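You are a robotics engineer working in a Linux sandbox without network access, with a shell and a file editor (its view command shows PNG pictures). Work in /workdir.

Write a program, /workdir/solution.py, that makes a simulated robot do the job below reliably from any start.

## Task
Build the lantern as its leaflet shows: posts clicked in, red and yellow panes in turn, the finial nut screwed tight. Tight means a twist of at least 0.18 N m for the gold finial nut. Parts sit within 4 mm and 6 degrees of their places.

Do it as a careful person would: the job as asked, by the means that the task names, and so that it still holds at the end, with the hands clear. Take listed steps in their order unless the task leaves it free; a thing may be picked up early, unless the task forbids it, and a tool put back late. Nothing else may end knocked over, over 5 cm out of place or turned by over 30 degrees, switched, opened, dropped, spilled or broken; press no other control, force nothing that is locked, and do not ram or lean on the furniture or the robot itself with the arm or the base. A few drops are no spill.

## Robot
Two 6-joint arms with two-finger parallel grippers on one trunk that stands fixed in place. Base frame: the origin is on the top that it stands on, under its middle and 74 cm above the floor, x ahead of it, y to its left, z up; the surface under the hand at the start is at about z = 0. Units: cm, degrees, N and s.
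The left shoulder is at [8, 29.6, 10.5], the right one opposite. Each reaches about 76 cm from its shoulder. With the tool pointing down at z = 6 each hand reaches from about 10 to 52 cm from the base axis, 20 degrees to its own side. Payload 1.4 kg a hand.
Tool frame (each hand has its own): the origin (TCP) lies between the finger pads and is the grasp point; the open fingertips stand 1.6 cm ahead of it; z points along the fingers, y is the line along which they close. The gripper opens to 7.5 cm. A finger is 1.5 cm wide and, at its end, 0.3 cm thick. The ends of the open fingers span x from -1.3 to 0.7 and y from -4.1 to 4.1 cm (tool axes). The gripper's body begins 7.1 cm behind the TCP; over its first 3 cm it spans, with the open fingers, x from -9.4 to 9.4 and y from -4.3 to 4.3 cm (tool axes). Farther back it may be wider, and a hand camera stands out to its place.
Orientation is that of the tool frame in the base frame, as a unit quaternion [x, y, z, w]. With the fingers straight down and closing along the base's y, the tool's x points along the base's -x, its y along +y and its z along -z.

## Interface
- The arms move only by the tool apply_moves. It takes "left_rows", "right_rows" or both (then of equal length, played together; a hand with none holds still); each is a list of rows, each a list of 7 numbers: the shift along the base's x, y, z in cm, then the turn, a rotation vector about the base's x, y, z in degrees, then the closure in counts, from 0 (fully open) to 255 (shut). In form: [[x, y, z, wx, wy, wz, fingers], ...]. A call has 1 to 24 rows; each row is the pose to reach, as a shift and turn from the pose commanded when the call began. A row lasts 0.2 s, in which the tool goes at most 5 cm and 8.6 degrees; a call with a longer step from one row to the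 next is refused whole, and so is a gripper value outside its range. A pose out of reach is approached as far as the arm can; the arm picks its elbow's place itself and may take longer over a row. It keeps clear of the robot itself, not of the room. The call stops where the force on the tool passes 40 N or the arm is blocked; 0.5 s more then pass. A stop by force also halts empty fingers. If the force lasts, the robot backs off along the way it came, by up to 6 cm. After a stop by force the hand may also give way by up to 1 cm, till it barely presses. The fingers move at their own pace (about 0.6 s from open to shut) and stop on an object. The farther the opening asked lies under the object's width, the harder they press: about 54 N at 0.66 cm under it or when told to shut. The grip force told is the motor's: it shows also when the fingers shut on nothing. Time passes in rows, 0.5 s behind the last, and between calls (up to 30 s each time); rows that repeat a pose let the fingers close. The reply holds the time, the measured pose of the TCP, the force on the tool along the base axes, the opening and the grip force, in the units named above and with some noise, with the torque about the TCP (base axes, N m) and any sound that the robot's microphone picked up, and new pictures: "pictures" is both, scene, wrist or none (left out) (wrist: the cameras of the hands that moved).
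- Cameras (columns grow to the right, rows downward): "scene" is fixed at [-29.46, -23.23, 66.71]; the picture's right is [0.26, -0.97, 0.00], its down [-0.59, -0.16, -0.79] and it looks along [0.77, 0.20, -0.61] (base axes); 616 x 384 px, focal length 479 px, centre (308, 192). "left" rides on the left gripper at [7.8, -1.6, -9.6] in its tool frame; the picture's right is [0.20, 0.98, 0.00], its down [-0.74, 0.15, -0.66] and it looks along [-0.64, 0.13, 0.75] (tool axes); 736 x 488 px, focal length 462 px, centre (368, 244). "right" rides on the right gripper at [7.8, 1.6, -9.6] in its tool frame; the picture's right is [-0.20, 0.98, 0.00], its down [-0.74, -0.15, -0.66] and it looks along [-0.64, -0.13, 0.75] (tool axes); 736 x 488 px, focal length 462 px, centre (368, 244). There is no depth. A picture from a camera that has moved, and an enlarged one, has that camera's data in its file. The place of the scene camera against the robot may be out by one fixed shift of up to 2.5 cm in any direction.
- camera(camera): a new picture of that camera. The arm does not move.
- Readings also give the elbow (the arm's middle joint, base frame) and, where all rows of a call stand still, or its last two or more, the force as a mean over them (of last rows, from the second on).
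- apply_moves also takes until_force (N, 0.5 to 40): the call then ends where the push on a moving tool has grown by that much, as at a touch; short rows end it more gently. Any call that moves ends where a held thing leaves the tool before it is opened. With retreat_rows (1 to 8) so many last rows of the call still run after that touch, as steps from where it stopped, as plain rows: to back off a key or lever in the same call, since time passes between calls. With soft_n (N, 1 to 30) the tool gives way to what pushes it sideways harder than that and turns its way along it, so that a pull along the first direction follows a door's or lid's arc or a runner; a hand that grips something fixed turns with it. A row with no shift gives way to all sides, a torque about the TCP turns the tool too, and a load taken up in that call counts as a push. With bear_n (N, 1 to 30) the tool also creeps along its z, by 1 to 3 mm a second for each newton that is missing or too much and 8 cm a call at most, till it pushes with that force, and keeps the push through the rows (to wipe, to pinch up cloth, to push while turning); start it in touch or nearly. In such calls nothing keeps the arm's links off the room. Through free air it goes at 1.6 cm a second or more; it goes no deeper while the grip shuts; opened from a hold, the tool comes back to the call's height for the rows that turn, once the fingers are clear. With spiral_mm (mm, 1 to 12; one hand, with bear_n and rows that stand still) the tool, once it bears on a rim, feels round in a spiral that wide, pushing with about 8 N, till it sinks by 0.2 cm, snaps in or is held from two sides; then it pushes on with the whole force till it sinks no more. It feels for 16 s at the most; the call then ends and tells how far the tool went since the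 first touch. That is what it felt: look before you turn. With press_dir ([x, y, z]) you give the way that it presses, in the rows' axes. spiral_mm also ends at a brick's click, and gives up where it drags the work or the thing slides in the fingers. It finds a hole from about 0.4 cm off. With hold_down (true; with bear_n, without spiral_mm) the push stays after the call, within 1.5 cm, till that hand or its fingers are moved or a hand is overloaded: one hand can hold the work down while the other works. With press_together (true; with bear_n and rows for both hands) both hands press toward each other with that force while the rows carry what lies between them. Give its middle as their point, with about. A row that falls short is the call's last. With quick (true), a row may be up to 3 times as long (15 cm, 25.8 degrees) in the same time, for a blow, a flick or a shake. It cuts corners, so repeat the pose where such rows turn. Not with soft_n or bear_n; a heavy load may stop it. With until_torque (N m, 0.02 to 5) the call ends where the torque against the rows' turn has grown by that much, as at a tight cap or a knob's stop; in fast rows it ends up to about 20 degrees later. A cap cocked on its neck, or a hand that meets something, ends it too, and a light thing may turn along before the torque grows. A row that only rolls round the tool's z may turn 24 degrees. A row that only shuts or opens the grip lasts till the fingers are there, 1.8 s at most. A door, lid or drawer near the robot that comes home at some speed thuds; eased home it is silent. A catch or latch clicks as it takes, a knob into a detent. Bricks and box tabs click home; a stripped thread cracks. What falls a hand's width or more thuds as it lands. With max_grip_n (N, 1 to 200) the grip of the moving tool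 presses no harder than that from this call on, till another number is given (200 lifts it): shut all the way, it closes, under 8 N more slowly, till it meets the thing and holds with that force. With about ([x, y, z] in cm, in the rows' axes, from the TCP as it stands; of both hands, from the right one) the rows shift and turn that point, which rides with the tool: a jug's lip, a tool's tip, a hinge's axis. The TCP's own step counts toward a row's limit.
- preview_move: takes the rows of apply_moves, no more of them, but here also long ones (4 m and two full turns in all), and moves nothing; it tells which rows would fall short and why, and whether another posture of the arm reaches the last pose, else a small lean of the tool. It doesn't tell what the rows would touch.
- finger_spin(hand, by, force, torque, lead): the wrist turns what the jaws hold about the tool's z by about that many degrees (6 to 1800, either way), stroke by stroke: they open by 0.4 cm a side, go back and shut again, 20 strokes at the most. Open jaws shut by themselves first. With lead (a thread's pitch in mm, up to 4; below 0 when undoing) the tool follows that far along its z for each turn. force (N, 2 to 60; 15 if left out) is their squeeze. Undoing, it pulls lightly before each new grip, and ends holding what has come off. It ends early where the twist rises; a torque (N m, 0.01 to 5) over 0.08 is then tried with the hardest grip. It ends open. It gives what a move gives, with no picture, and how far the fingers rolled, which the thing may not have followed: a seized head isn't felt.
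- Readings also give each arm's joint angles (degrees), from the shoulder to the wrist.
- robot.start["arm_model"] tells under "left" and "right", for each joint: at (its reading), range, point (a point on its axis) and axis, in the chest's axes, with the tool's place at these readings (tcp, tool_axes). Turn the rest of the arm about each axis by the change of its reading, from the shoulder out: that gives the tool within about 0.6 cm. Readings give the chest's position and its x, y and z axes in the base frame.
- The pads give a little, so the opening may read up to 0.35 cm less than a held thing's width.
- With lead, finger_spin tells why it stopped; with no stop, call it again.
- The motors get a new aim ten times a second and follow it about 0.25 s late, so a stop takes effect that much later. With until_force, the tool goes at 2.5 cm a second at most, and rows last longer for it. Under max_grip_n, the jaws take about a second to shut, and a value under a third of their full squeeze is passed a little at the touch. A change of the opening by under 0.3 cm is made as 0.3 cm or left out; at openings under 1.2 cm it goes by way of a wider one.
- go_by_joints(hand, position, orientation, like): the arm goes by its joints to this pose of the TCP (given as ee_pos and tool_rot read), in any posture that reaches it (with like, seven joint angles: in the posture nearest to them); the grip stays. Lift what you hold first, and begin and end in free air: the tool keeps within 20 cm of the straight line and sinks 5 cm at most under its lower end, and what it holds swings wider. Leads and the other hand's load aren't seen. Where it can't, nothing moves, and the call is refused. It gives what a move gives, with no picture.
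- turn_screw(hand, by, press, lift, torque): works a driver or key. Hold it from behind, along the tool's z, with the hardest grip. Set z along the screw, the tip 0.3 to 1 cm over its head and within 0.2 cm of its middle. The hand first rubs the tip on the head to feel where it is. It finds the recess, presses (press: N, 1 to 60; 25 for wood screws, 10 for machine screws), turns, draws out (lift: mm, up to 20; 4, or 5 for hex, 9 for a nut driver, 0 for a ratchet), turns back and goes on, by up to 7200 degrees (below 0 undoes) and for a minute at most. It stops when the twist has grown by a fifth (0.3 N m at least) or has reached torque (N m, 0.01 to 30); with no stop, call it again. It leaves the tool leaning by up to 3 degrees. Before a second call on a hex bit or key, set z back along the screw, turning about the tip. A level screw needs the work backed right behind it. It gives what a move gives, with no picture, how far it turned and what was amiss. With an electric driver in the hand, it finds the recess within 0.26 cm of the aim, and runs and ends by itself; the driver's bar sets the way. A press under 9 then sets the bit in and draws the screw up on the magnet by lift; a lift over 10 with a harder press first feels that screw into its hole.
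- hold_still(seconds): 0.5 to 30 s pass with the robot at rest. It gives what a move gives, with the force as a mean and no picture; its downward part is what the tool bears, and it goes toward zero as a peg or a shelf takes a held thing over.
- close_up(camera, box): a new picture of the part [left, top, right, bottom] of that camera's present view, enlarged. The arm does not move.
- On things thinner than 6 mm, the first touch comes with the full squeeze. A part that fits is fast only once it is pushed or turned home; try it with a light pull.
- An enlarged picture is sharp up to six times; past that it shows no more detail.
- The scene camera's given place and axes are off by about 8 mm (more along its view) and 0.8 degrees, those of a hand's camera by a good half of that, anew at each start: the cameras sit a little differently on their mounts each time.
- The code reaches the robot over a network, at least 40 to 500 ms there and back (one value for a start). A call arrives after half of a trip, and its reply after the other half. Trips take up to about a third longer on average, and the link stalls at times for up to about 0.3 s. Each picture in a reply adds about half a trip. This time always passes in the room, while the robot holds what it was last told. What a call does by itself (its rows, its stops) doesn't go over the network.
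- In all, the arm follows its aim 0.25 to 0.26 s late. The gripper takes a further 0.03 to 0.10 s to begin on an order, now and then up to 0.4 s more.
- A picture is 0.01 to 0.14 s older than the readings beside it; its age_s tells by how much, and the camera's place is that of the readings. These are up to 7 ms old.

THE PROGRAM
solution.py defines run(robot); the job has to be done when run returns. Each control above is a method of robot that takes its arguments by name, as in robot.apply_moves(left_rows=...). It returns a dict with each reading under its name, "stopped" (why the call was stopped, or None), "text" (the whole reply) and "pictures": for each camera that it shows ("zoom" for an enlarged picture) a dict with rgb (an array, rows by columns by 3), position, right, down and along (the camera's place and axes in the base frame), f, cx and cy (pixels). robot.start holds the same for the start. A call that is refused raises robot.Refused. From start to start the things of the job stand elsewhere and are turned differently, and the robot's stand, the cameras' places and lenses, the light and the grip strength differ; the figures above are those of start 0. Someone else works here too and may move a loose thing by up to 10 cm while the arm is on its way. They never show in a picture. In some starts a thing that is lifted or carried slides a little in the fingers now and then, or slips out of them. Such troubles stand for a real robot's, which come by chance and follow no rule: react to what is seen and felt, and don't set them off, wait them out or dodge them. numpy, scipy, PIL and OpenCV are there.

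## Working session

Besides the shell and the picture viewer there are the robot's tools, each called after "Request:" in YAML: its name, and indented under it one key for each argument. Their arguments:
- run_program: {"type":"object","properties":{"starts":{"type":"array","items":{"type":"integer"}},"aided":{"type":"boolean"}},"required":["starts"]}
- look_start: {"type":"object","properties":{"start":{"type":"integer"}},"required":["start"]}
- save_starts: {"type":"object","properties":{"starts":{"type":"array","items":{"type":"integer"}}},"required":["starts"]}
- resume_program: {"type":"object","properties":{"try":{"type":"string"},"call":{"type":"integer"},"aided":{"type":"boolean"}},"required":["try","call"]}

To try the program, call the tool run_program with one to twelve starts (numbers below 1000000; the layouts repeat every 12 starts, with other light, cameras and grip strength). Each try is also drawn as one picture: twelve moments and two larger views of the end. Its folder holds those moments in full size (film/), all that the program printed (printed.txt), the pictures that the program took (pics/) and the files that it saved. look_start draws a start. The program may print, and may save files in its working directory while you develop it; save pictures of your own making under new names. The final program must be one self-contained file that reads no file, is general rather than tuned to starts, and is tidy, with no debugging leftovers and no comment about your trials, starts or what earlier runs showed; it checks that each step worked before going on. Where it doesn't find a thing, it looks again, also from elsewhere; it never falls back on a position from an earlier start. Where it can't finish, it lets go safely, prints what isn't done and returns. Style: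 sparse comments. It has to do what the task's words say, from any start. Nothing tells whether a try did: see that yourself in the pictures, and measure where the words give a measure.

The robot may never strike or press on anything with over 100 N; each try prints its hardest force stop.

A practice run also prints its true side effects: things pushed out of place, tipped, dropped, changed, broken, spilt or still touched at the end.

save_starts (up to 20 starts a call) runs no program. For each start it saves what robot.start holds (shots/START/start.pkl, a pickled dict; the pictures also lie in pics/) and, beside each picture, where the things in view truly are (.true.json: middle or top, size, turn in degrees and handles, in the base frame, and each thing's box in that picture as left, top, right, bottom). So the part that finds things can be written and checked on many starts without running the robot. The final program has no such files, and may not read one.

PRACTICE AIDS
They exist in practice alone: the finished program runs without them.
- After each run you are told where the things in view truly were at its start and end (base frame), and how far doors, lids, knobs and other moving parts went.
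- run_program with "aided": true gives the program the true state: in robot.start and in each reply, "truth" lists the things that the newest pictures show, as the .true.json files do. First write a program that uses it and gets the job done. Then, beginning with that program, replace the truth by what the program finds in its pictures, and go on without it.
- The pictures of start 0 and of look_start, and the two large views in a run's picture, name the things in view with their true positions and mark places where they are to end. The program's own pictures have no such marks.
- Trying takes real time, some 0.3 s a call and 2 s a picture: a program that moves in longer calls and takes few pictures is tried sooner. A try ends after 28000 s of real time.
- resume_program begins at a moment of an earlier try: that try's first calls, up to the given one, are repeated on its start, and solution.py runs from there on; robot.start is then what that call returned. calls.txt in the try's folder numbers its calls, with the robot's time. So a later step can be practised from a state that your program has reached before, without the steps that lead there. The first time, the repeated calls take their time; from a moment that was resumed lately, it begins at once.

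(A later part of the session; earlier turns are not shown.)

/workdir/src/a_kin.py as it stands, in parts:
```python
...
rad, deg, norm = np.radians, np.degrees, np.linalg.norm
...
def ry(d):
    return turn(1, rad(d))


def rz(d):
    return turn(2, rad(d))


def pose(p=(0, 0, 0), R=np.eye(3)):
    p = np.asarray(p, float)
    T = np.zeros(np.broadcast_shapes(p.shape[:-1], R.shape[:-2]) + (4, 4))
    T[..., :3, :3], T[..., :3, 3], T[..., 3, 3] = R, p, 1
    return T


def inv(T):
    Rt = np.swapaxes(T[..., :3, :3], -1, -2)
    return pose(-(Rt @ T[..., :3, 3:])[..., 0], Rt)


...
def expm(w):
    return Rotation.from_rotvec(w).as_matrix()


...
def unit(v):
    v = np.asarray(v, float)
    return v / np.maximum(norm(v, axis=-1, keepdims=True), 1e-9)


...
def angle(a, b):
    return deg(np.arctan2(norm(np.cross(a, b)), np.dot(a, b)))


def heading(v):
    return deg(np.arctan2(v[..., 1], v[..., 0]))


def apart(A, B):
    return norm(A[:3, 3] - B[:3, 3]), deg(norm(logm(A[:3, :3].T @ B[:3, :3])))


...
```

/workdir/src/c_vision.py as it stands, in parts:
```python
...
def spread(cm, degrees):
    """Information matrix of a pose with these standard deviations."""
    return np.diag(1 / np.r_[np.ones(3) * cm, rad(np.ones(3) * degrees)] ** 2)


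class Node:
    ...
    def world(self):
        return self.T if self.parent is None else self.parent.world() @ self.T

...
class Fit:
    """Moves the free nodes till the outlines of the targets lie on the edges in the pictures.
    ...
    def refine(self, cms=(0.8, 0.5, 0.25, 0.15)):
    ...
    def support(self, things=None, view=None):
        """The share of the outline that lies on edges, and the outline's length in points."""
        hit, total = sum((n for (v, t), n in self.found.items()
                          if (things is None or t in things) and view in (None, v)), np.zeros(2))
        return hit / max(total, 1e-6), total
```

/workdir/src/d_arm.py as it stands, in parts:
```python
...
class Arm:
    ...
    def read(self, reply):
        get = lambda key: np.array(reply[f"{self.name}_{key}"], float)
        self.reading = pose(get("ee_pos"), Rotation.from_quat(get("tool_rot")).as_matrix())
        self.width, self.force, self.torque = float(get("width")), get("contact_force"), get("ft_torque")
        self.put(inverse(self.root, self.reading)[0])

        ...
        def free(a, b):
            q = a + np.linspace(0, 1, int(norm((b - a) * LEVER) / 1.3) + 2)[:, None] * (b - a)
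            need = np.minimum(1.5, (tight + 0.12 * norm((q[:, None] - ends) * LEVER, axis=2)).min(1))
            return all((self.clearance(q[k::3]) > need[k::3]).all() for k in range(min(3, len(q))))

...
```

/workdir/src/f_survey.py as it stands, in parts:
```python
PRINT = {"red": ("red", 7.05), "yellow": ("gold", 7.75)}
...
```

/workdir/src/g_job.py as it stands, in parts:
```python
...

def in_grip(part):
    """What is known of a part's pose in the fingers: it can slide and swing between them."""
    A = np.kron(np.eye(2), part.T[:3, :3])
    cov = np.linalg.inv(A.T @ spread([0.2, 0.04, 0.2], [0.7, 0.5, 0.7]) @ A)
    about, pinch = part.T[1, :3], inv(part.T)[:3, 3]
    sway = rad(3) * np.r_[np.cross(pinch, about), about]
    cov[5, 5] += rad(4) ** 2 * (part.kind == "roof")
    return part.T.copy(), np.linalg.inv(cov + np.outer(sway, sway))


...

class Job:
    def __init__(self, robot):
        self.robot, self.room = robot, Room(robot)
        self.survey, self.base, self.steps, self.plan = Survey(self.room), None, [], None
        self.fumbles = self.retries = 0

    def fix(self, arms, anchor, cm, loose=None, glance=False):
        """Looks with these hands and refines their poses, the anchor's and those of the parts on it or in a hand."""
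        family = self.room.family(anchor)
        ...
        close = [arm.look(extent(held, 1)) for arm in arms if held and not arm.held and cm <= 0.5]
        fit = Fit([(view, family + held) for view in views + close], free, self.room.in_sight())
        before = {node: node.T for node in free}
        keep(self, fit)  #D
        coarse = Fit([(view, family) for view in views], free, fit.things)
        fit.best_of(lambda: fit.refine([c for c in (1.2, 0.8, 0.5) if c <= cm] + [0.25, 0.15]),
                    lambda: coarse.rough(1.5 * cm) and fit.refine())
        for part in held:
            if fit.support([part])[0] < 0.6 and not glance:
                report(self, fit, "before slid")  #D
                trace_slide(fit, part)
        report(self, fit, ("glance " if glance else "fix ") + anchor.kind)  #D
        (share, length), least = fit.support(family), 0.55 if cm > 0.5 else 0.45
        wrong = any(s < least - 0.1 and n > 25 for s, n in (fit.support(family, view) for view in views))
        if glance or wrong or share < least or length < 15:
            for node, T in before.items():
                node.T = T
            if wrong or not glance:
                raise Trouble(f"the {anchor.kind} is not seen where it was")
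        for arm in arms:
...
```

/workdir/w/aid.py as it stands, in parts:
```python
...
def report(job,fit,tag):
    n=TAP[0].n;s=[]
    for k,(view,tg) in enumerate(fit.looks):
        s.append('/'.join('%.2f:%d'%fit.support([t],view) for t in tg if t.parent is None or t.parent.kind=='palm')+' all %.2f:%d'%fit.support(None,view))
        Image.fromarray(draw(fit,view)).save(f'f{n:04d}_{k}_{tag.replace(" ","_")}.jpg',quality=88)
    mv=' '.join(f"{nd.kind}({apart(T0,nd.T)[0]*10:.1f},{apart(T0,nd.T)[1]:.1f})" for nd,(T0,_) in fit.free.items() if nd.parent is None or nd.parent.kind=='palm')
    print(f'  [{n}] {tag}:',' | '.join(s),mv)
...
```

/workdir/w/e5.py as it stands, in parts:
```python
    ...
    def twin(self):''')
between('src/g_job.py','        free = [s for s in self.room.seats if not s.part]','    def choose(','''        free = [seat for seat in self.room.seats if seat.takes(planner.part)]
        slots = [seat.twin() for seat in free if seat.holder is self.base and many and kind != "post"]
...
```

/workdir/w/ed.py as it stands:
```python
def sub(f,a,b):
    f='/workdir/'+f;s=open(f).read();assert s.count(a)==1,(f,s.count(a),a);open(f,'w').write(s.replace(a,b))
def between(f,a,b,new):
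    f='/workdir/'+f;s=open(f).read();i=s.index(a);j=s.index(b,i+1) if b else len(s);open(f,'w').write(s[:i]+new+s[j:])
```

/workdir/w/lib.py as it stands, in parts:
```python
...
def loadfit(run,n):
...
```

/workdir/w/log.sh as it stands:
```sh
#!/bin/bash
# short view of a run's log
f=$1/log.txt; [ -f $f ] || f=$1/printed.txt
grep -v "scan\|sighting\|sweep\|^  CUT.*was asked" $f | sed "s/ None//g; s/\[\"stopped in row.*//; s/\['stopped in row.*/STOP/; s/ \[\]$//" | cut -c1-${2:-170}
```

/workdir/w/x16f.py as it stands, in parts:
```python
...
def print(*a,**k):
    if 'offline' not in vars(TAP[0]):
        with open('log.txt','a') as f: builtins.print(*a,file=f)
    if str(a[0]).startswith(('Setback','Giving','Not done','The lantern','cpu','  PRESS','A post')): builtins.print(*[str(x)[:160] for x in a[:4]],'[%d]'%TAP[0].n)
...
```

View /tmp/m.png

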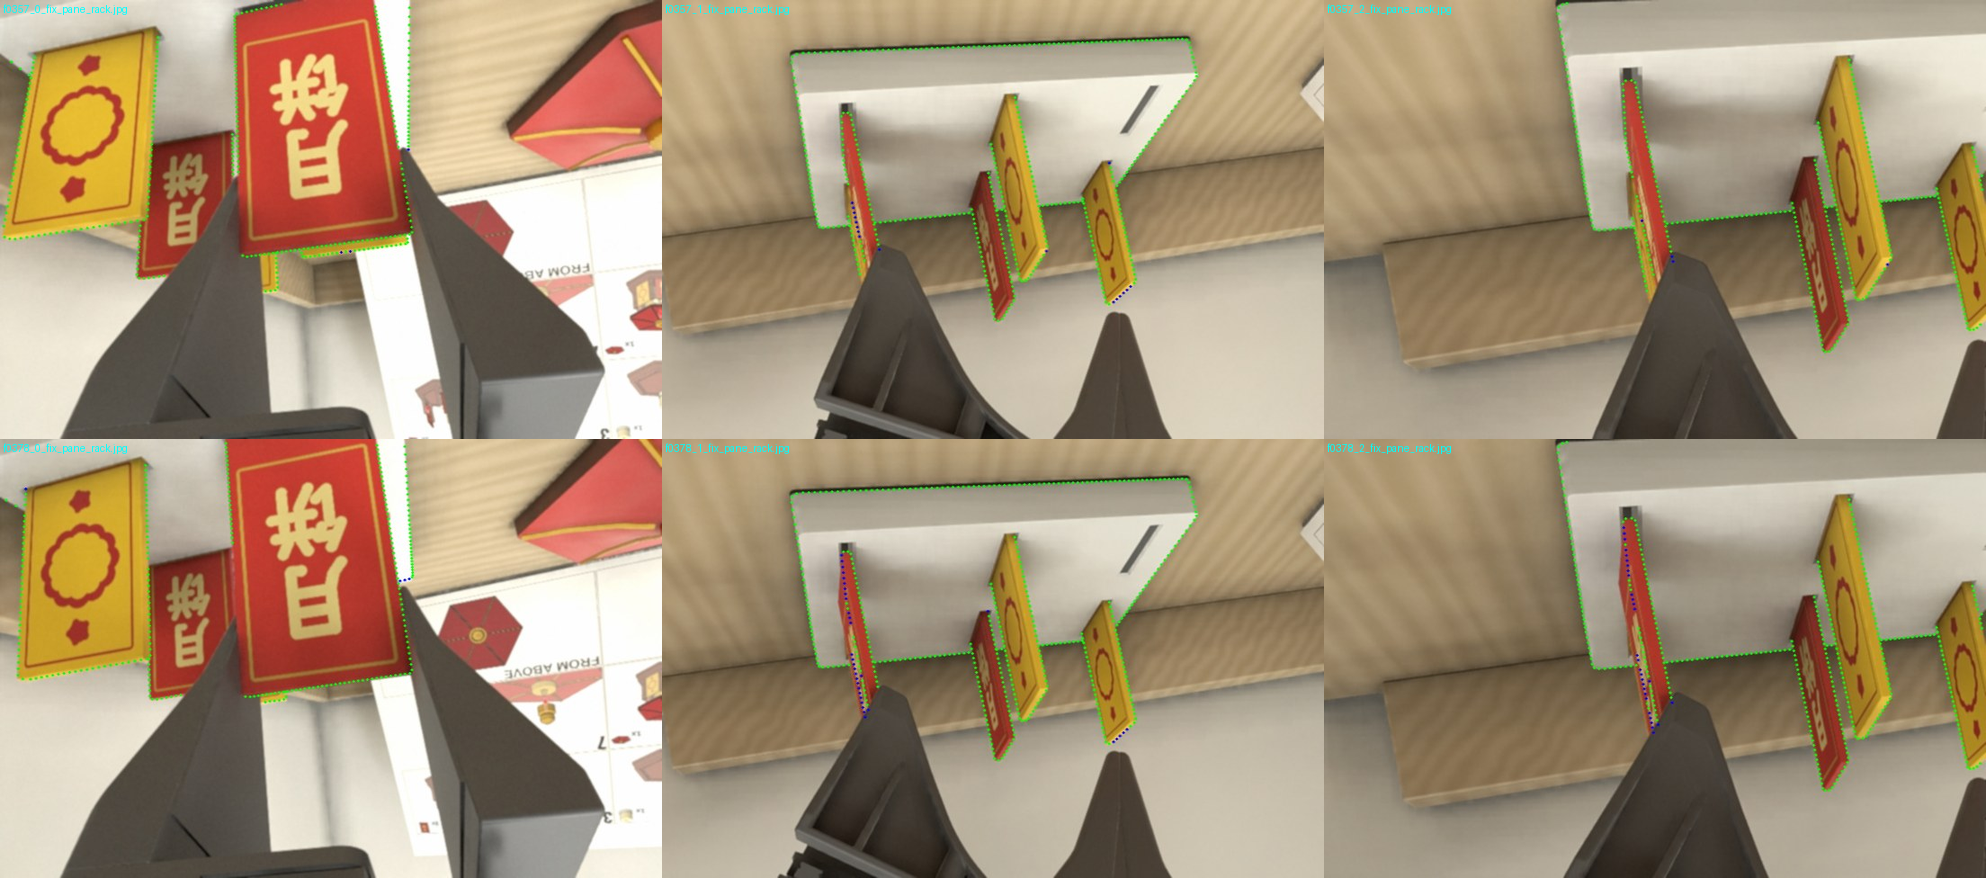

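```bash
cd /workdir && cat > w/t83.py <<'EOF'
import sys
sys.path.insert(0,'w')
exec(open('w/lib.py').read())
run=sys.argv[1]
for n in map(int,sys.argv[2:]):
    print(n)
    for yaw in (None,0,-2,2,-4,4,-6,6):
        fit,_=loadfit(run,n)
        rack=[t for t in fit.looks[1][1] if t.kind in('pane rack','base')][0];held=[t for t in fit.looks[1][1] if t.parent is not None and t.parent.kind=='palm'][0]
        if yaw is not None:
            fit.refine([0.5,0.25])
            T0,info=fit.free[held];cov=np.linalg.inv(info);cov[5,5]+=rad(3)**2
            held.T=held.T@pose(R=rz(yaw));fit.free[held]=(held.T.copy(),np.linalg.inv(cov))
        fit.refine([0.5,0.25,0.15] if yaw is None else [0.25,0.15])
        slots=[pose((x,y,2)) for x in(-4.3,4.3) for y in(-7.5,0,7.5)]
        S=min(slots,key=lambda T:norm((rack.world()@T)[:3,3]-held.place))
        loc=inv(rack.world()@S)@held.world()
        print('  ',yaw,[('%.2f:%d'%fit.support([held],v)) for v,_ in fit.looks],'%.2f:%d'%fit.support([held]),loc[:3,3].round(2),'yaw',round((heading(loc[:3,0])+90)%180-90,1),'inhand x',held.T[:3,0].round(3))
EOF
python3 w/t83.py runs/056_start358 357 373 378 398; grep -n "HOLDS = " -B22 -A22 src/e_plan.py | cut -c1-190
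```

```text
357
   None ['1.00:126', '0.84:56', '0.96:75'] 0.95:258 [-0.21  0.14  0.24] yaw -0.2 inhand x [ 0.01 -1.    0.01]
   0 ['1.00:127', '0.86:56', '0.97:74'] 0.96:258 [-0.21  0.14  0.25] yaw -0.2 inhand x [ 0.01 -1.    0.01]
   -2 ['1.00:126', '0.86:56', '0.95:74'] 0.95:257 [-0.21  0.14  0.25] yaw -0.2 inhand x [ 0.01 -1.    0.01]
   2 ['1.00:126', '0.86:56', '0.95:74'] 0.95:257 [-0.21  0.14  0.25] yaw -0.1 inhand x [ 0.01 -1.    0.01]
   -4 ['1.00:126', '0.84:56', '0.97:74'] 0.96:257 [-0.21  0.14  0.25] yaw -0.2 inhand x [ 0.01 -1.    0.01]
   4 ['1.00:127', '0.95:58', '0.96:76'] 0.98:262 [-0.21  0.14  0.25] yaw -0.2 inhand x [ 0.01 -1.    0.01]
   -6 ['1.00:125', '0.95:58', '0.96:76'] 0.98:260 [-0.21  0.14  0.24] yaw -0.2 inhand x [ 0.01 -1.    0.01]
   6 ['0.53:127', '0.73:58', '0.75:77'] 0.64:263 [-0.21  0.07  0.24] yaw 8.5 inhand x [-0.12 -0.99  0.08]
373
   None ['0.86:125', '0.35:54', '0.37:70'] 0.61:250 [0.01 0.67 0.42] yaw 1.6 inhand x [-0.01 -1.    0.02]
   0 ['1.00:121', '0.77:51', '0.71:69'] 0.87:242 [0.01 0.91 0.43] yaw 4.0 inhand x [-0.05 -1.    0.05]
   -2 ['0.84:125', '0.32:59', '0.30:79'] 0.56:264 [0.02 0.58 0.44] yaw -0.1 inhand x [ 0.01 -1.    0.01]
   2 ['0.99:119', '0.78:50', '0.79:69'] 0.89:239 [0.01 0.91 0.43] yaw 4.1 inhand x [-0.05 -1.    0.05]
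   -4 ['0.99:124', '0.54:60', '0.44:79'] 0.72:264 [0.01 1.02 0.43] yaw -0.2 inhand x [ 0.01 -1.    0.  ]
   4 ['0.66:120', '0.87:52', '0.78:67'] 0.74:240 [0.02 0.79 0.41] yaw 7.0 inhand x [-0.09 -0.99  0.08]
   -6 ['0.99:121', '0.42:61', '0.41:82'] 0.68:264 [0.01 1.02 0.41] yaw -1.2 inhand x [ 0.03 -1.   -0.01]
   6 ['0.59:120', '0.80:54', '0.80:68'] 0.70:243 [0.02 0.8  0.4 ] yaw 7.5 inhand x [-0.1  -0.99  0.08]
378
   None ['1.00:106', '0.76:59', '0.80:78'] 0.88:244 [0.09 0.08 0.35] yaw 1.3 inhand x [-0.06 -1.    0.06]
   0 ['1.00:106', '0.75:59', '0.79:77'] 0.87:243 [0.09 0.08 0.35] yaw 1.5 inhand x [-0.06 -1.    0.06]
   -2 ['1.00:105', '0.74:58', '0.73:77'] 0.85:241 [0.09 0.1  0.34] yaw 1.1 inhand x [-0.06 -1.    0.05]
   2 ['1.00:106', '0.75:59', '0.82:78'] 0.88:244 [0.09 0.08 0.35] yaw 1.5 inhand x [-0.06 -1.    0.06]
   -4 ['1.00:107', '0.95:61', '0.98:79'] 0.98:248 [0.1  0.28 0.34] yaw -3.4 inhand x [ 0.01 -1.    0.01]
   4 ['0.62:120', '0.70:59', '0.69:77'] 0.66:257 [0.12 0.01 0.21] yaw 6.5 inhand x [-0.13 -0.98  0.11]
   -6 ['1.00:107', '0.95:61', '1.00:80'] 0.99:249 [0.09 0.28 0.35] yaw -3.4 inhand x [ 0.01 -1.    0.01]
   6 ['0.61:120', '0.71:60', '0.68:77'] 0.65:258 [0.12 0.02 0.22] yaw 6.5 inhand x [-0.13 -0.98  0.11]
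398
   None ['0.81:95', '0.80:59', '0.79:76'] 0.80:231 [0.04 0.07 0.38] yaw 0.4 inhand x [-0.09 -0.99  0.08]
   0 ['0.81:95', '0.80:59', '0.81:76'] 0.81:231 [0.04 0.07 0.38] yaw 0.4 inhand x [-0.09 -0.99  0.09]
   -2 ['0.81:95', '0.79:57', '0.79:77'] 0.80:230 [0.04 0.08 0.38] yaw 0.4 inhand x [-0.09 -0.99  0.09]
   2 ['0.81:95', '0.78:59', '0.81:77'] 0.80:232 [0.04 0.07 0.38] yaw 0.5 inhand x [-0.09 -0.99  0.09]
   -4 ['0.80:97', '0.65:48', '0.68:64'] 0.73:210 [0.05 0.18 0.38] yaw -1.8 inhand x [-0.06 -1.    0.06]
   4 ['0.93:106', '0.74:60', '0.70:78'] 0.81:245 [0.05 0.   0.34] yaw 7.5 inhand x [-0.17 -0.97  0.17]
   -6 ['0.98:99', '0.09:62', '0.11:81'] 0.46:243 [0.05 0.16 0.4 ] yaw -5.5 inhand x [-0.01 -1.    0.01]
   6 ['0.93:106', '0.72:60', '0.67:78'] 0.80:245 [0.06 0.02 0.34] yaw 7.6 inhand x [-0.17 -0.97  0.17]
1-
2-
3-# ------------------------------------------------------ grasps and regrasps
4-
5-class Hold:
6-    """One way to grip a part. Pinches: height on the part, offset across it, depth along the fingers, merit.
7-
8-    use: "final" if it will do for the lantern, "stopover" if it won't, "fallen" if it is only for a part that lies about.
9-    low: how far below the pinch the fingertips may feel for the table.
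10-    """
11-
12-    def __init__(self, pinches, width, opening, grip, leans=(-65, 65), headings=(0,), liked=10, rolls=(0,), use="final", low=0):
13-        self.width, self.opening, self.grip, self.use, self.low = width, opening, grip, use, low
14-        found = [(pose((x, 0, z), pointing(a, lean)) @ pose((0, 0, -depth), rz(roll)), merit - abs(lean - liked) / 15 - abs(roll) / 5)
15-                 for z, x, depth, merit in pinches for lean in range(leans[0], leans[1] + 1, 5) for a in headings for roll in rolls]
16-        self.poses, self.merit = (np.array(column) for column in zip(*found))
17-        self.height = pinches[0][0]
18-
19-
20:PANE_HOLDS = [Hold([(z, x, 0.4, merit - abs(x) / 2) for z, merit in ((8.1, 0), (8.7, -1.5)) for x in (-1.2, -0.6, 0, 0.6, 1.2)],
21-                   0.39, 2.4, 40),
22-              Hold([(7.9, 0, 0.3, 0)], 5.06, 6.8, 12, headings=(90,), use="stopover"),
23-              Hold([(z, 0, 1.6, z / 4 - 5) for z in (7.9, 6.2, 4.5, 2.9, 1.2)], 5.06, 6.8, 20, (-130, 130), (90,), use="fallen", low=0.2),
24-              Hold([(z, 0, 0.9, 0) for z in (7.9, 6.2, 4.5, 2.9, 1.2)], 5.06, 6.8, 20, (-150, 150), (90,), use="fallen"),
25-              Hold([(z, x, 0.7, -1) for z, x in ((1, 0), (1, -1.7), (1, 1.7), (4.5, -1.7), (4.5, 1.7), (8.1, -1.7), (8.1, 1.7))],
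26-                   0.39, 2, 40, (-180, 175), use="fallen")]
27:HOLDS = {"post": [Hold([(7.9, 0, 0.1, 0)], 1.35, 3.4, 200),
28-                  Hold([(z, 0, 1.15, -3 - abs(z - 6)) for z in (6, 7.9, 4, 2)], 1.3, 2.7, 200, (-150, 150), use="fallen", low=0.2)],
29-         "red": PANE_HOLDS, "yellow": PANE_HOLDS,
30-         "ring": [Hold([(3.2, 0, 0.7, 0), (3.7, 0, 0.9, -1)], 4, 6.4, 20),
31-                  Hold([(2.6, 0, 0.7, -3)], 4, 6.4, 20, (-140, 140), liked=0, use="fallen")],
32-         "roof": [Hold([(3.3, 0, 0.9, 0)], 3.7, 6, 200, headings=(0, 15, 30, 45))],
33-         "nut": [Hold([(0.9, 0, 1.2, 0), (1.1, 0, 1.1, -0.5)], 2.7, 4.6, 200, (10, 35), liked=20, low=0.6),
34-                 Hold([(0.9, 0, 1.2, 5)], 2.8, 5.2, 30, (-140, 140), liked=0, rolls=(-16, 0, 16), use="stopover")]}
35-TURNS = {"post": 36, "red": 2, "yellow": 2, "ring": 36, "roof": 6, "nut": 36}
36-FIRST_TURN, LIFTS = 60, pose([(0, 0, 1.5), (0, 0, 3)])
37-Plan = namedtuple("Plan", "score arm hold grasp pick place seat")
38-
39-
40-def alike(kind):
41-    """The turns about a part's axis that change nothing."""
42-    return pose(R=rz(np.arange(TURNS[kind]) * 360 / TURNS[kind]))
43-
44-
45-def backed(T, cm):
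46-    return T @ pose((0, 0, -cm))
47-
48-
49-def weakest(*scores):
```

```bash
cd /workdir
for d in runs/04[5-7]_start* runs/05[26]_start*; do awk -v d=$d '/^CHECKPOINT/{m=0} /(creep|lower) 0\.[467]/{m=1;w=$(NF-1)} /lower -0.1/{m=0} /confirm|Setback/{m=0} m&&/\] fix /{gsub(/[][]/,"",$1);print d,$1,w;m=0}' $d/log.txt; done > /tmp/miss.txt; wc -l /tmp/miss.txt; awk '{print int($3+0.5)}' /tmp/miss.txt | sort | uniq -c
cat > w/t84.py <<'EOF'
import sys,time
sys.path.insert(0,'w')
exec(open('w/lib.py').read())
def squared(part,T):
    n=T[1,:3];m=np.round(n) if part.kind in PRINT else unit(n*(1,1,0))
    return pose(R=expm(np.cross(T[:3,:3]@m,(0,1,0))))@T
def in_grip2(part,firm=1):
    A = np.kron(np.eye(2), part.T[:3, :3])
    cov = np.linalg.inv(A.T @ spread([0.2, 0.04, 0.2], [0.7*firm, 0.5, 0.7*firm]) @ A)
    about, pinch = part.T[1, :3], inv(part.T)[:3, 3]
    sway = rad(3) * np.r_[np.cross(pinch, about), about]
    return part.T.copy(), np.linalg.inv(cov + np.outer(sway, sway))
def trace2(fit,part,firm):
    start, tried = squared(part,fit.free[part][0]), []
    for sway, slide in [*product((0,-4,4,-8,8,-12,12,-18,18),[0]),*product((0, -9, 9, -18, 18), (-0.7, 0.7, -1.4, 1.4, -2))]:
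        part.T = pose(R=ry(sway)) @ start @ pose((0, 0, slide))
        share, length = Fit([(view, [part]) for view, _ in fit.looks], {part: in_grip2(part,firm)}, fit.things).refine((0.5, 0.25)).support()
        tried.append((share * length / (length + 8), part.T))
    part.T = max(tried, key=lambda trial: trial[0])[1]
    fit.free[part] = in_grip(part)
    fit.refine((0.25, 0.15))
for l in open(sys.argv[1]):
    run,n,w=l.split();n=int(n);out=[];Ts=[]
    for m in ('plain',0.15):
        fit,_=loadfit(run,n)
        held=[t for t in fit.looks[0][1] if t.parent is not None and t.parent.kind=='palm'][0];T0=held.T.copy()
        fit.refine([0.5,0.25,0.15]);t=time.time()
        if m!='plain': trace2(fit,held,m)
        a=held.T[1,:3];b=np.round(a) if held.kind in PRINT else unit(a*(1,1,0))
        out.append('%.2f tw %.1f mv %.2f'%(fit.support([held])[0],angle(a,b),apart(T0,held.T)[0]));Ts.append(held.world())
    print(run[5:],n,held.kind,w,' | '.join(out),'diff %.2f %.1f'%apart(*Ts),'%.1fs'%(time.time()-t),flush=True)
EOF
awk '$3>4.5' /tmp/miss.txt > /tmp/missE.txt; split -n l/2 /tmp/missE.txt /tmp/mE_; (python3 w/t84.py /tmp/mE_aa > /tmp/o1.txt 2>&1 & python3 w/t84.py /tmp/mE_ab > /tmp/o2.txt 2>&1; wait); cat /tmp/o1.txt /tmp/o2.txt
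```

```text
250 /tmp/miss.txt
    181 0
     30 1
     39 5
046_start337 363 red 5.06 0.51 tw 1.0 mv 0.12 | 1.00 tw 0.4 mv 1.34 diff 1.38 10.4 0.5s
046_start338 510 yellow 5.05 0.98 tw 0.2 mv 0.91 | 0.98 tw 0.2 mv 0.91 diff 0.00 0.1 0.4s
046_start338 524 yellow 5.05 0.97 tw 0.6 mv 0.98 | 0.97 tw 0.5 mv 0.99 diff 0.00 0.1 0.4s
046_start338 535 yellow 5.05 0.96 tw 0.7 mv 0.21 | 0.95 tw 0.5 mv 0.21 diff 0.00 0.1 0.4s
046_start338 545 yellow 5.05 0.98 tw 0.7 mv 0.52 | 0.97 tw 0.6 mv 0.53 diff 0.00 0.1 0.4s
046_start338 620 yellow 5.05 0.99 tw 0.6 mv 1.35 | 0.99 tw 0.5 mv 1.35 diff 0.00 0.0 0.4s
047_start343 389 red 5.06 0.46 tw 1.5 mv 0.12 | 0.96 tw 1.3 mv 1.35 diff 1.41 10.5 0.5s
047_start343 403 red 5.06 0.67 tw 1.7 mv 0.61 | 0.94 tw 1.2 mv 2.57 diff 1.95 16.7 0.5s
047_start343 415 red 5.06 0.64 tw 1.8 mv 0.46 | 0.95 tw 0.7 mv 2.68 diff 2.11 19.4 0.5s
047_start343 427 red 5.06 0.61 tw 1.7 mv 0.14 | 0.99 tw 0.7 mv 2.72 diff 2.54 23.3 0.5s
047_start343 525 red 5.04 0.90 tw 0.3 mv 0.11 | 0.93 tw 0.4 mv 0.13 diff 0.00 0.3 0.4s
047_start343 532 red 5.04 0.91 tw 0.4 mv 0.33 | 0.91 tw 0.3 mv 0.33 diff 0.02 0.1 0.4s
047_start343 548 red 5.04 0.89 tw 0.6 mv 0.35 | 0.88 tw 0.4 mv 0.36 diff 0.04 0.2 0.4s
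047_start343 558 red 5.04 0.82 tw 0.7 mv 0.56 | 0.91 tw 0.4 mv 0.89 diff 0.32 2.5 0.4s
047_start343 567 red 5.04 0.63 tw 0.9 mv 0.51 | 0.78 tw 0.3 mv 0.84 diff 0.33 2.6 0.4s
047_start343 578 red 5.04 0.67 tw 1.0 mv 0.37 | 0.67 tw 0.2 mv 0.70 diff 0.33 2.6 0.5s
047_start343 590 red 5.04 0.81 tw 1.0 mv 0.05 | 0.78 tw 0.7 mv 0.07 diff 0.05 0.5 0.4s
047_start343 597 red 5.04 0.87 tw 1.0 mv 0.10 | 0.89 tw 0.6 mv 0.12 diff 0.05 0.6 0.5s
047_start346 371 red 5.05 0.53 tw 1.5 mv 0.17 | 1.00 tw 1.4 mv 1.64 diff 1.49 11.2 0.5s
047_start346 636 red 5.05 0.76 tw 0.3 mv 0.69 | 0.99 tw 0.3 mv 0.95 diff 0.32 3.0 0.6s
047_start346 646 red 5.05 0.98 tw 0.3 mv 0.76 | 0.99 tw 0.3 mv 0.76 diff 0.00 0.0 0.6s
047_start346 658 red 5.05 0.99 tw 0.5 mv 0.47 | 0.99 tw 0.5 mv 0.47 diff 0.00 0.0 0.6s
047_start346 669 red 5.05 0.98 tw 0.5 mv 0.68 | 0.99 tw 0.5 mv 0.68 diff 0.00 0.0 0.6s
047_start346 683 red 5.05 0.99 tw 0.6 mv 0.67 | 0.98 tw 0.5 mv 0.67 diff 0.01 0.0 0.6s
047_start346 699 red 5.08 0.98 tw 0.8 mv 0.47 | 0.98 tw 0.7 mv 0.47 diff 0.01 0.0 0.5s
047_start346 709 red 5.08 0.98 tw 0.9 mv 0.38 | 0.98 tw 0.8 mv 0.38 diff 0.00 0.1 0.6s
047_start346 723 red 5.08 0.98 tw 1.2 mv 0.61 | 0.98 tw 1.0 mv 0.62 diff 0.01 0.1 0.6s
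047_start346 1093 yellow 5.05 1.00 tw 0.9 mv 1.23 | 1.00 tw 0.8 mv 1.24 diff 0.02 0.2 0.5s
056_start358 373 red 5.04 0.61 tw 1.5 mv 0.63 | 1.00 tw 0.7 mv 0.91 diff 0.37 3.7 0.8s
056_start358 393 red 5.04 0.56 tw 5.9 mv 0.10 | 1.00 tw 0.3 mv 0.70 diff 0.64 7.3 0.8s
056_start358 412 red 5.04 0.63 tw 7.4 mv 0.19 | 0.98 tw 0.3 mv 0.78 diff 0.57 8.1 0.7s
056_start358 429 red 5.04 0.73 tw 7.9 mv 0.12 | 0.88 tw 0.3 mv 0.48 diff 0.55 8.4 0.7s
056_start358 442 red 5.04 0.72 tw 8.6 mv 0.41 | 0.90 tw 0.4 mv 0.94 diff 0.56 9.0 0.8s
056_start358 460 red 5.04 0.80 tw 9.0 mv 0.38 | 0.99 tw 0.6 mv 0.85 diff 0.45 9.2 0.7s
056_start358 478 red 5.04 0.76 tw 11.0 mv 0.38 | 1.00 tw 0.7 mv 0.98 diff 0.53 11.3 0.7s
056_start358 505 red 5.04 0.68 tw 16.0 mv 0.27 | 0.96 tw 0.6 mv 1.00 diff 0.75 16.2 0.7s
056_start358 532 red 5.04 0.72 tw 11.5 mv 0.23 | 0.97 tw 0.6 mv 0.75 diff 0.50 11.1 0.7s
056_start358 546 red 5.04 0.82 tw 13.9 mv 0.27 | 1.00 tw 0.6 mv 0.81 diff 0.62 13.9 0.7s
056_start361 447 red 5.04 0.41 tw 0.6 mv 0.15 | 1.00 tw 0.4 mv 1.10 diff 1.07 9.1 0.7s
```

```bash
cd /workdir && awk '$3<4.5' /tmp/miss.txt > /tmp/missF.txt; split -n l/2 /tmp/missF.txt /tmp/mF_; (python3 w/t84.py /tmp/mF_aa > /tmp/o1.txt 2>&1 & python3 w/t84.py /tmp/mF_ab > /tmp/o2.txt 2>&1; wait); cat /tmp/o1.txt /tmp/o2.txt > /tmp/oF.txt; wc -l /tmp/oF.txt; awk '$17>0.05||$18>0.7' /tmp/oF.txt | grep -v start364| head -60; grep -c start364 /tmp/oF.txt
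```

```text
211 /tmp/oF.txt
046_start334 539 red 0.31 0.96 tw 0.5 mv 0.02 | 0.98 tw 0.3 mv 1.06 diff 1.07 0.3 0.8s
046_start334 572 red 0.31 0.93 tw 0.5 mv 0.14 | 0.97 tw 0.5 mv 1.00 diff 1.03 0.4 0.8s
046_start334 697 red 0.31 0.96 tw 0.4 mv 0.27 | 0.96 tw 0.1 mv 0.28 diff 0.06 0.4 0.7s
046_start335 553 yellow 0.33 0.92 tw 1.4 mv 0.34 | 0.86 tw 1.3 mv 0.33 diff 0.05 1.0 0.8s
046_start335 661 yellow 0.33 0.94 tw 0.1 mv 0.18 | 0.97 tw 0.1 mv 0.72 diff 0.63 0.1 0.6s
046_start336 529 yellow 0.32 0.91 tw 0.6 mv 0.15 | 0.91 tw 0.3 mv 0.39 diff 0.31 0.5 0.8s
046_start336 540 yellow 0.32 0.91 tw 0.6 mv 0.21 | 0.94 tw 0.3 mv 0.71 diff 0.49 1.4 1.0s
046_start336 548 yellow 0.32 0.92 tw 0.5 mv 0.37 | 0.93 tw 0.4 mv 0.58 diff 0.91 4.0 0.5s
046_start336 559 yellow 0.32 0.89 tw 0.6 mv 0.17 | 0.94 tw 0.4 mv 0.88 diff 0.72 3.2 0.8s
046_start336 568 yellow 0.32 0.90 tw 0.5 mv 0.12 | 0.93 tw 0.4 mv 0.80 diff 0.84 3.8 0.8s
046_start339 297 post 1.26 0.85 tw 0.3 mv 0.91 | 0.90 tw 0.2 mv 0.96 diff 0.08 0.7 0.9s
046_start341 492 yellow 0.32 0.80 tw 0.9 mv 0.02 | 0.76 tw 0.3 mv 0.11 diff 0.12 0.6 0.8s
046_start341 500 yellow 0.32 0.84 tw 1.0 mv 0.10 | 0.79 tw 0.7 mv 0.02 diff 0.10 0.7 0.6s
046_start341 509 yellow 0.32 0.81 tw 0.8 mv 0.14 | 0.81 tw 0.3 mv 0.22 diff 0.08 0.6 1.0s
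047_start344 523 yellow 0.33 0.81 tw 0.5 mv 0.19 | 0.76 tw 0.4 mv 0.16 diff 0.09 0.7 0.8s
047_start344 531 yellow 0.33 0.75 tw 0.9 mv 0.20 | 0.83 tw 0.4 mv 0.15 diff 0.12 0.8 1.1s
047_start346 446 red 0.33 0.55 tw 0.1 mv 0.36 | 0.82 tw 0.2 mv 0.94 diff 0.62 4.1 0.9s
047_start346 474 red 0.33 0.67 tw 0.1 mv 0.28 | 0.89 tw 0.2 mv 0.85 diff 0.61 4.1 1.0s
047_start347 475 yellow 0.32 0.98 tw 0.8 mv 0.01 | 0.96 tw 0.4 mv 0.28 diff 0.27 0.7 0.9s
047_start348 539 yellow 0.32 0.97 tw 1.8 mv 0.12 | 0.92 tw 0.6 mv 0.15 diff 0.06 1.2 0.5s
047_start348 547 yellow 0.32 0.92 tw 2.3 mv 0.02 | 0.92 tw 0.4 mv 0.07 diff 0.09 2.0 0.7s
047_start349 520 yellow 0.3 0.91 tw 0.6 mv 0.01 | 0.93 tw 0.4 mv 0.14 diff 0.13 0.7 0.8s
052_start350 310 post 1.26 0.71 tw 0.3 mv 0.06 | 0.75 tw 0.1 mv 0.10 diff 0.05 1.1 0.7s
052_start351 322 red 0.3 0.84 tw 1.0 mv 0.01 | 0.90 tw 0.7 mv 0.37 diff 0.38 2.3 0.6s
052_start351 335 red 0.3 0.86 tw 0.8 mv 0.29 | 0.88 tw 0.6 mv 0.56 diff 0.27 1.6 1.0s
052_start351 346 red 0.3 0.93 tw 1.0 mv 0.26 | 0.86 tw 0.7 mv 0.07 diff 0.30 1.7 0.9s
052_start351 357 red 0.3 0.88 tw 1.0 mv 0.10 | 0.84 tw 0.5 mv 0.32 diff 0.42 2.4 0.7s
052_start351 373 red 0.3 0.85 tw 1.0 mv 0.04 | 0.89 tw 0.5 mv 0.48 diff 0.45 2.8 0.9s
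052_start351 386 red 0.3 0.89 tw 0.6 mv 0.37 | 0.92 tw 0.5 mv 0.50 diff 0.14 0.9 0.6s
052_start351 396 red 0.3 0.87 tw 0.7 mv 0.05 | 0.93 tw 0.6 mv 0.05 diff 0.09 0.5 0.9s
052_start351 682 yellow 0.3 0.90 tw 0.8 mv 0.11 | 0.87 tw 0.7 mv 0.12 diff 0.06 0.1 0.9s
052_start356 509 yellow 0.32 0.94 tw 0.5 mv 0.04 | 0.94 tw 0.3 mv 0.20 diff 0.17 0.8 0.6s
052_start356 524 yellow 0.32 0.93 tw 0.5 mv 0.03 | 0.94 tw 0.3 mv 0.17 diff 0.20 0.6 0.7s
056_start363 153 post 1.26 0.91 tw 0.9 mv 0.03 | 0.91 tw 0.2 mv 0.04 diff 0.06 0.7 1.2s
76
```

```bash
cd /workdir && python3 - <<'EOF'
import sys
sys.path.insert(0,'w')
from ed import *
between('src/g_job.py','def in_grip(part):','class Job:','''def in_grip(part, askew=0.7):
    """What is known of a part's pose in the fingers: it can slide and swing between them, but a pane stays square to them."""
    T = part.T.copy()
    if part.kind in PRINT:
        T = pose(R=expm(np.cross(T[:3, :3] @ np.round(T[1, :3]), (0, 1, 0)))) @ T
    A = np.kron(np.eye(2), T[:3, :3])
    cov = np.linalg.inv(A.T @ spread([0.2, 0.04, 0.2], [askew, 0.5, askew]) @ A)
    about, pinch = T[1, :3], inv(T)[:3, 3]
    sway = rad(3) * np.r_[np.cross(pinch, about), about]
    cov[5, 5] += rad(4) ** 2 * (part.kind == "roof")
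    return T, np.linalg.inv(cov + np.outer(sway, sway))


def trace_slide(fit, part):
    """A new fit for a part that has slid or swung far in the fingers, if there is a clearly better one; else the old."""
    start, poses, tried = fit.free[part][0], [node.T for node in fit.nodes], []
    for sway, slide in [*product((4, -4, 13, -13), [0]), *product((0, -9, 9, -18, 18), (0, -0.7, 0.7, -1.4, 1.4, -2))]:
        part.T = pose(R=ry(sway)) @ start @ pose((0, 0, slide))
        alone = Fit([(view, [part]) for view, _ in fit.looks], {part: in_grip(part, 0.1)}, fit.things)
        share, length = alone.refine((0.5, 0.25)).support()
        tried.append((share * length / (length + 8), part.T))
    part.T = max(tried, key=lambda trial: trial[0])[1]
    new = Fit(fit.looks, {**fit.free, part: in_grip(part)}, fit.things).refine((0.25, 0.15))
    if new.support([part])[0] > fit.support([part])[0] + 0.09:
        return new
    for node, T in zip(fit.nodes, poses):
        node.T = T
    return fit


''')
sub('src/g_job.py','''            if fit.support([part])[0] < 0.6 and not glance:
                report(self, fit, "before slid")  #D
                trace_slide(fit, part)
''','''            if fit.support([part])[0] < (0.9 if part.kind in PRINT else 0.6) and not glance:
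                old = fit  #D
                fit = trace_slide(fit, part)
                print("  slid", np.round([old.support([part])[0], fit.support([part])[0]], 2), np.round(apart(before[part], part.T), 1)) if fit is not old else 0  #D
''')
EOF
for d in runs/05[26]_start* runs/047_start*; do awk -v d=$d '/\] fix /&&/(red|yellow)\(/&&!/fix (red|yellow)/{gsub(/[][]/,"",$1);print d,$1}' $d/log.txt; done | grep -v start364 > /tmp/allp.txt; wc -l /tmp/allp.txt
cat > w/t85.py <<'EOF'
import sys,time
sys.path.insert(0,'w')
exec(open('w/lib.py').read())
for l in open(sys.argv[1]):
    run,n=l.split()[:2];n=int(n);R=[]
    for m in ('old','new'):
        fit,_=loadfit(run,n)
        held=[t for t in fit.looks[0][1] if t.parent is not None and t.parent.kind=='palm'][0];T0=held.T.copy()
        if m=='new': fit.free[held]=in_grip(held)
        fit.refine([1.2,0.8,0.5,0.25,0.15] if fit.free[held.parent][1][0,0]<10 else [0.5,0.25,0.15]);s=fit.support([held])[0];took=0
        if m=='new' and s<0.9:
            f2=trace_slide(fit,held);took=f2 is not fit;fit=f2
        a=held.T[1,:3];R.append((s,fit.support([held])[0],angle(a,np.round(a)),held.world(),took))
    print(run[5:],n,'edge' if abs(held.T[1,0])>.5 else 'face',len(fit.looks),'%.2f %.2f %.2f tw %.1f %.1f'%(R[0][0],R[1][0],R[1][1],R[0][2],R[1][2]),'diff %.2f %.1f'%apart(R[0][3],R[1][3]),'TOOK' if R[1][4] else '',flush=True)
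EOF
split -n l/2 /tmp/allp.txt /tmp/mP_; (python3 w/t85.py /tmp/mP_aa > /tmp/o1.txt 2>&1 & python3 w/t85.py /tmp/mP_ab > /tmp/o2.txt 2>&1; wait); cat /tmp/o1.txt /tmp/o2.txt > /tmp/oP.txt; wc -l /tmp/oP.txt; grep TOOK /tmp/oP.txt; echo; grep -v TOOK /tmp/oP.txt | awk '$12>0.06||$13>0.8'; grep -v TOOK /tmp/oP.txt | awk '{a+=$5;b+=$6;c+=$9;d+=$10;n++}END{print a/n,b/n,c/n,d/n}'
```

```text
496 /tmp/allp.txt
496 /tmp/oP.txt
052_start350 372 face 2 0.82 0.82 0.97 tw 1.0 0.4 diff 0.43 0.9 TOOK
052_start351 632 edge 2 0.92 0.72 0.85 tw 2.3 1.3 diff 0.16 1.5 TOOK
052_start352 399 face 2 0.80 0.80 0.95 tw 0.1 0.1 diff 0.78 0.3 TOOK
056_start358 373 edge 3 0.61 0.69 1.00 tw 1.5 0.6 diff 0.37 3.6 TOOK
056_start358 393 edge 3 0.56 0.45 1.00 tw 5.9 0.3 diff 0.64 7.3 TOOK
056_start358 412 edge 3 0.63 0.49 0.98 tw 7.4 0.3 diff 0.57 8.1 TOOK
056_start358 429 edge 3 0.73 0.50 0.88 tw 7.9 0.3 diff 0.56 8.4 TOOK
056_start358 442 edge 3 0.72 0.49 0.89 tw 8.6 0.4 diff 0.56 9.0 TOOK
056_start358 460 edge 3 0.80 0.51 0.99 tw 9.0 0.5 diff 0.45 9.2 TOOK
056_start358 478 edge 3 0.76 0.49 1.00 tw 11.0 0.6 diff 0.53 11.3 TOOK
056_start358 505 edge 3 0.68 0.39 0.96 tw 16.0 0.6 diff 0.75 16.2 TOOK
056_start358 532 edge 3 0.72 0.41 0.97 tw 11.5 0.5 diff 0.50 11.1 TOOK
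056_start358 546 edge 3 0.82 0.47 1.00 tw 13.9 0.5 diff 0.61 13.9 TOOK
056_start358 1054 face 2 0.80 0.80 0.89 tw 0.2 0.5 diff 1.07 0.7 TOOK
056_start361 447 edge 3 0.41 0.41 1.00 tw 0.6 0.4 diff 1.07 9.1 TOOK
056_start361 494 face 3 0.64 0.69 0.91 tw 0.5 0.5 diff 0.42 0.4 TOOK
047_start343 392 edge 2 0.65 0.53 1.00 tw 1.7 1.0 diff 1.77 14.8 TOOK
047_start343 403 edge 2 0.67 0.54 0.93 tw 1.7 1.2 diff 1.94 16.7 TOOK
047_start343 407 edge 2 0.62 0.45 0.93 tw 1.8 1.4 diff 1.95 17.7 TOOK
047_start343 415 edge 2 0.64 0.52 0.95 tw 1.8 0.7 diff 2.11 19.5 TOOK
047_start343 419 edge 2 0.60 0.42 0.98 tw 1.7 0.7 diff 2.44 22.1 TOOK
047_start343 427 edge 2 0.61 0.49 0.99 tw 1.7 0.7 diff 2.54 23.3 TOOK
047_start343 511 edge 2 0.82 0.81 0.98 tw 1.0 0.7 diff 0.52 4.3 TOOK
047_start343 517 edge 2 0.75 0.78 0.96 tw 1.2 0.5 diff 0.48 3.7 TOOK
047_start343 567 edge 2 0.63 0.64 0.78 tw 0.9 0.3 diff 0.33 2.7 TOOK
047_start344 531 face 2 0.75 0.73 0.83 tw 0.9 0.4 diff 0.12 0.8 TOOK
047_start346 371 edge 2 0.53 0.30 1.00 tw 1.5 1.3 diff 1.49 11.2 TOOK
047_start346 446 face 2 0.55 0.54 0.83 tw 0.1 0.2 diff 0.62 4.1 TOOK
047_start346 474 face 2 0.67 0.66 0.88 tw 0.1 0.2 diff 0.61 4.1 TOOK
047_start346 636 edge 2 0.76 0.76 0.99 tw 0.3 0.3 diff 0.32 3.0 TOOK
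047_start347 326 face 2 0.88 0.87 0.97 tw 0.5 0.6 diff 0.06 0.4 TOOK

052_start351 307 face 2 0.89 0.91 0.91 tw 0.8 0.8 diff 0.10 0.6 
052_start351 322 face 2 0.84 0.86 0.86 tw 1.0 0.8 diff 0.20 1.2 
052_start351 335 face 2 0.86 0.88 0.88 tw 0.8 0.6 diff 0.14 0.9 
052_start351 346 face 2 0.93 0.88 0.88 tw 1.0 0.8 diff 0.11 0.6 
052_start351 357 face 2 0.88 0.83 0.83 tw 1.0 0.6 diff 0.32 1.9 
052_start351 386 face 2 0.89 0.89 0.89 tw 0.6 0.5 diff 0.09 0.5 
052_start352 470 face 2 0.84 0.99 0.99 tw 0.2 0.3 diff 0.17 0.9 
052_start352 513 face 2 0.94 0.88 0.88 tw 0.3 0.2 diff 0.14 1.1 
052_start353 406 face 2 0.87 0.80 0.80 tw 0.6 0.6 diff 0.07 0.6 
052_start355 490 face 2 0.76 0.82 0.82 tw 0.3 0.4 diff 0.08 0.4 
056_start358 378 edge 3 0.88 0.98 0.98 tw 4.6 0.5 diff 0.11 4.7 
056_start358 398 edge 3 0.80 1.00 1.00 tw 6.9 0.2 diff 0.29 7.1 
056_start358 417 edge 3 0.80 1.00 1.00 tw 7.8 0.3 diff 0.35 8.1 
056_start358 447 edge 3 0.77 1.00 1.00 tw 8.6 0.5 diff 0.41 8.8 
056_start358 465 edge 3 0.73 0.97 0.97 tw 11.6 0.8 diff 0.53 12.0 
056_start358 483 edge 3 0.76 0.98 0.98 tw 10.3 0.7 diff 0.49 10.3 
056_start358 488 edge 3 0.72 0.98 0.98 tw 12.7 0.7 diff 0.54 12.9 
056_start358 510 edge 3 0.71 0.98 0.98 tw 14.3 0.8 diff 0.57 14.2 
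056_start358 514 edge 3 0.71 0.98 0.98 tw 13.1 0.7 diff 0.53 12.8 
056_start358 519 edge 3 0.70 0.96 0.96 tw 11.9 0.7 diff 0.51 11.6 
056_start358 536 edge 3 0.73 0.98 0.98 tw 10.7 0.6 diff 0.48 10.5 
056_start358 551 edge 3 0.70 0.98 0.98 tw 12.8 0.7 diff 0.52 12.5 
047_start343 389 edge 2 0.46 0.95 0.95 tw 1.5 1.3 diff 1.23 10.2 
047_start343 581 edge 2 0.79 0.85 0.85 tw 1.0 0.3 diff 0.08 0.8 
047_start346 577 edge 2 0.86 0.98 0.98 tw 1.9 1.6 diff 0.07 0.9 
047_start346 593 edge 2 0.96 0.95 0.95 tw 2.1 1.6 diff 0.10 0.7 
047_start347 467 face 2 0.98 0.98 0.98 tw 0.8 0.9 diff 0.09 0.3 
047_start348 457 face 2 0.99 0.99 0.99 tw 0.2 0.2 diff 0.14 0.5 
047_start348 532 face 2 0.97 0.93 0.93 tw 1.4 0.5 diff 0.09 1.0 
047_start348 539 face 2 0.97 0.95 0.95 tw 1.8 0.7 diff 0.07 1.2 
047_start348 547 face 2 0.92 0.93 0.93 tw 2.3 0.6 diff 0.13 2.0 
0.936301 0.944 0.755914 0.456774
```

```bash
cd /workdir && for x in 052_start350:372 052_start352:399 056_start358:1054 056_start361:494; do echo $x; w/log.sh runs/${x%:*} 190 | grep -A6 -B2 "\[${x#*:}\] fix" | grep -v "miss"; done
```

```text
052_start350:372
  watch 412 12.4 [[37. -5. 28.]] [ -35.   27.   90.   47.  -61. -111.]
  [369] glance base: 0.98:205 all 0.89:497 palm(2.9,0.9) base(0.3,0.1)
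  [372] fix base: 0.96:183/0.95:86 all 0.93:602 | 0.95:173/1.00:37 all 0.91:510 palm(3.7,0.6) palm(3.4,1.0) red(1.6,0.3) base(0.4,0.1)
  [379] fix base: 0.94:191/0.92:51 all 0.93:577 | 0.88:159/1.00:57 all 0.89:514 palm(1.2,0.4) palm(0.8,0.3) red(1.0,0.2) base(0.3,0.3)
  [392] creep 0.7 at [ 0.06 -0.01  0.7 ] right lag [ 0.2 -1.5  0.6] F [0.  1.1 2.2] tq [-0.06  0.03 -0.05] w 0.33
  [393] lower -0.1 at [-0.02  0.    0.05] right lag [ 0.  -1.4  1.6] F [0.3 1.1 5.1] tq [-0.19  0.05  0.01] w 0.33
  [397] fix base: 0.91:193 all 0.88:550 | 0.86:140 all 0.87:460 palm(0.6,0.2) palm(0.5,0.0) base(0.1,0.2)
  confirm red [ 0.74 65.17] 0.42 1.9
052_start352:399
  [395] glance base: 0.87:84/0.96:71 all 0.93:270 palm(2.7,0.1) red(1.0,0.5) base(0.1,0.1)
  watch 345 14.1 [[38. 27. 29.]] [-18.  -5.  85.  79. -33.  99.]
  [399] fix base: 0.84:184/0.97:68 all 0.90:645 | 0.79:179/1.00:90 all 0.83:506 palm(1.9,0.4) palm(4.7,0.6) red(0.9,0.4) base(0.0,0.1)
  [405] fix base: 0.91:189/0.89:26 all 0.92:605 | 0.81:200/0.97:76 all 0.83:560 palm(1.0,0.3) palm(0.9,0.1) red(0.8,0.3) base(0.1,0.3)
  [411] creep 0.7 at [-0.04  0.01  0.83] right lag [-1.2 -0.4  1.5] F [0.4 1.4 1. ] tq [0.   0.02 0.03] w 0.3
  [412] lower -0.1 at [0.   0.01 0.06] right lag [-1.1 -0.4  2.6] F [0.5 2.  6.6] tq [-0.07  0.12 -0.02] w 0.3
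  [416] fix base: 0.83:175 all 0.90:584 | 0.69:247 all 0.78:649 palm(0.7,0.1) palm(0.9,0.1) base(0.0,0.0)
  confirm red [  1.   101.31] 0.17 2.2
056_start358:1054
  [1048] closed right lag [-1.  -0.3  0.2] F [-1.9 -0.8  0.6] tq [0.01 0.   0.03] w 0.34
  watch 253 13.8 [[14. 29. 25.]] [-21. -25. 107.  82. -34.  37.]
  [1054] fix base: 0.80:160/0.92:76 all 0.86:560 | 0.69:118/0.95:74 all 0.84:427 palm(3.5,0.3) palm(3.7,0.6) yellow(3.1,0.3) base(0.2,0.1)
  [1061] fix base: 0.77:171/0.90:47 all 0.86:565 | 0.73:133/0.95:54 all 0.82:428 | 0.76:212/0.98:84 all 0.84:742 palm(1.3,0.2) palm(2.0,0.4) yellow(1.0,0.3) base(0.5,0.3)
  [1068] creep 0.7 at [-0.01 -0.01  0.7 ] right lag [-1.2  0.2  1. ] F [1.3 2.5 0.6] tq [-0.05  0.04 -0.01] w 0.34
  [1069] lower -0.1 at [-0.01 -0.04  0.04] right lag [-1.3 -0.3  1.9] F [0.6 4.2 4.3] tq [ 0.02 -0.1  -0.09] w 0.34
  [1073] fix base: 0.76:164 all 0.84:579 | 0.65:161 all 0.81:480 palm(0.5,0.1) palm(0.7,0.1) base(0.2,0.1)
  confirm yellow [ 0.93 90.2 ] 0.08 0.9
056_start361:494
  watch 470 14.2 [[42. 18. 24.]] [-25. -11. 107.  36. -44. 100.]
  [487] fix base: 0.89:151/0.97:76 all 0.90:519 | 0.94:96/0.97:59 all 0.92:281 palm(3.6,0.4) palm(1.7,0.2) red(1.5,0.3) base(0.1,0.1)
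  [494] fix base: 0.88:187/0.87:47 all 0.90:571 | 0.81:108/0.93:23 all 0.88:284 | 0.67:226/0.91:78 all 0.82:668 palm(1.1,0.1) palm(0.6,0.1) red(6.5,0.5) base(0.3,0.1)
  [499] fix base: 0.85:182/0.82:33 all 0.85:537 | 0.91:87/1.00:53 all 0.94:288 | 0.80:197/0.97:105 all 0.88:625 palm(0.5,0.2) palm(0.4,0.1) red(0.7,0.3) base(0.1,0.1)
  [507] creep 0.7 at [-0.05 -0.1   0.73] right lag [-1.  -0.5  0.4] F [1.7 1.7 0.6] tq [-0.02  0.02  0.  ] w 0.31
  [508] lower -0.1 at [-0.02  0.01  0.05] right lag [-1.2 -0.5  1.4] F [1.7 2.2 6. ] tq [-0.06  0.04  0.01] w 0.31
  [512] fix base: 0.86:164 all 0.86:514 | 0.79:136 all 0.88:335 palm(0.6,0.1) palm(0.8,0.1) base(0.1,0.0)
```

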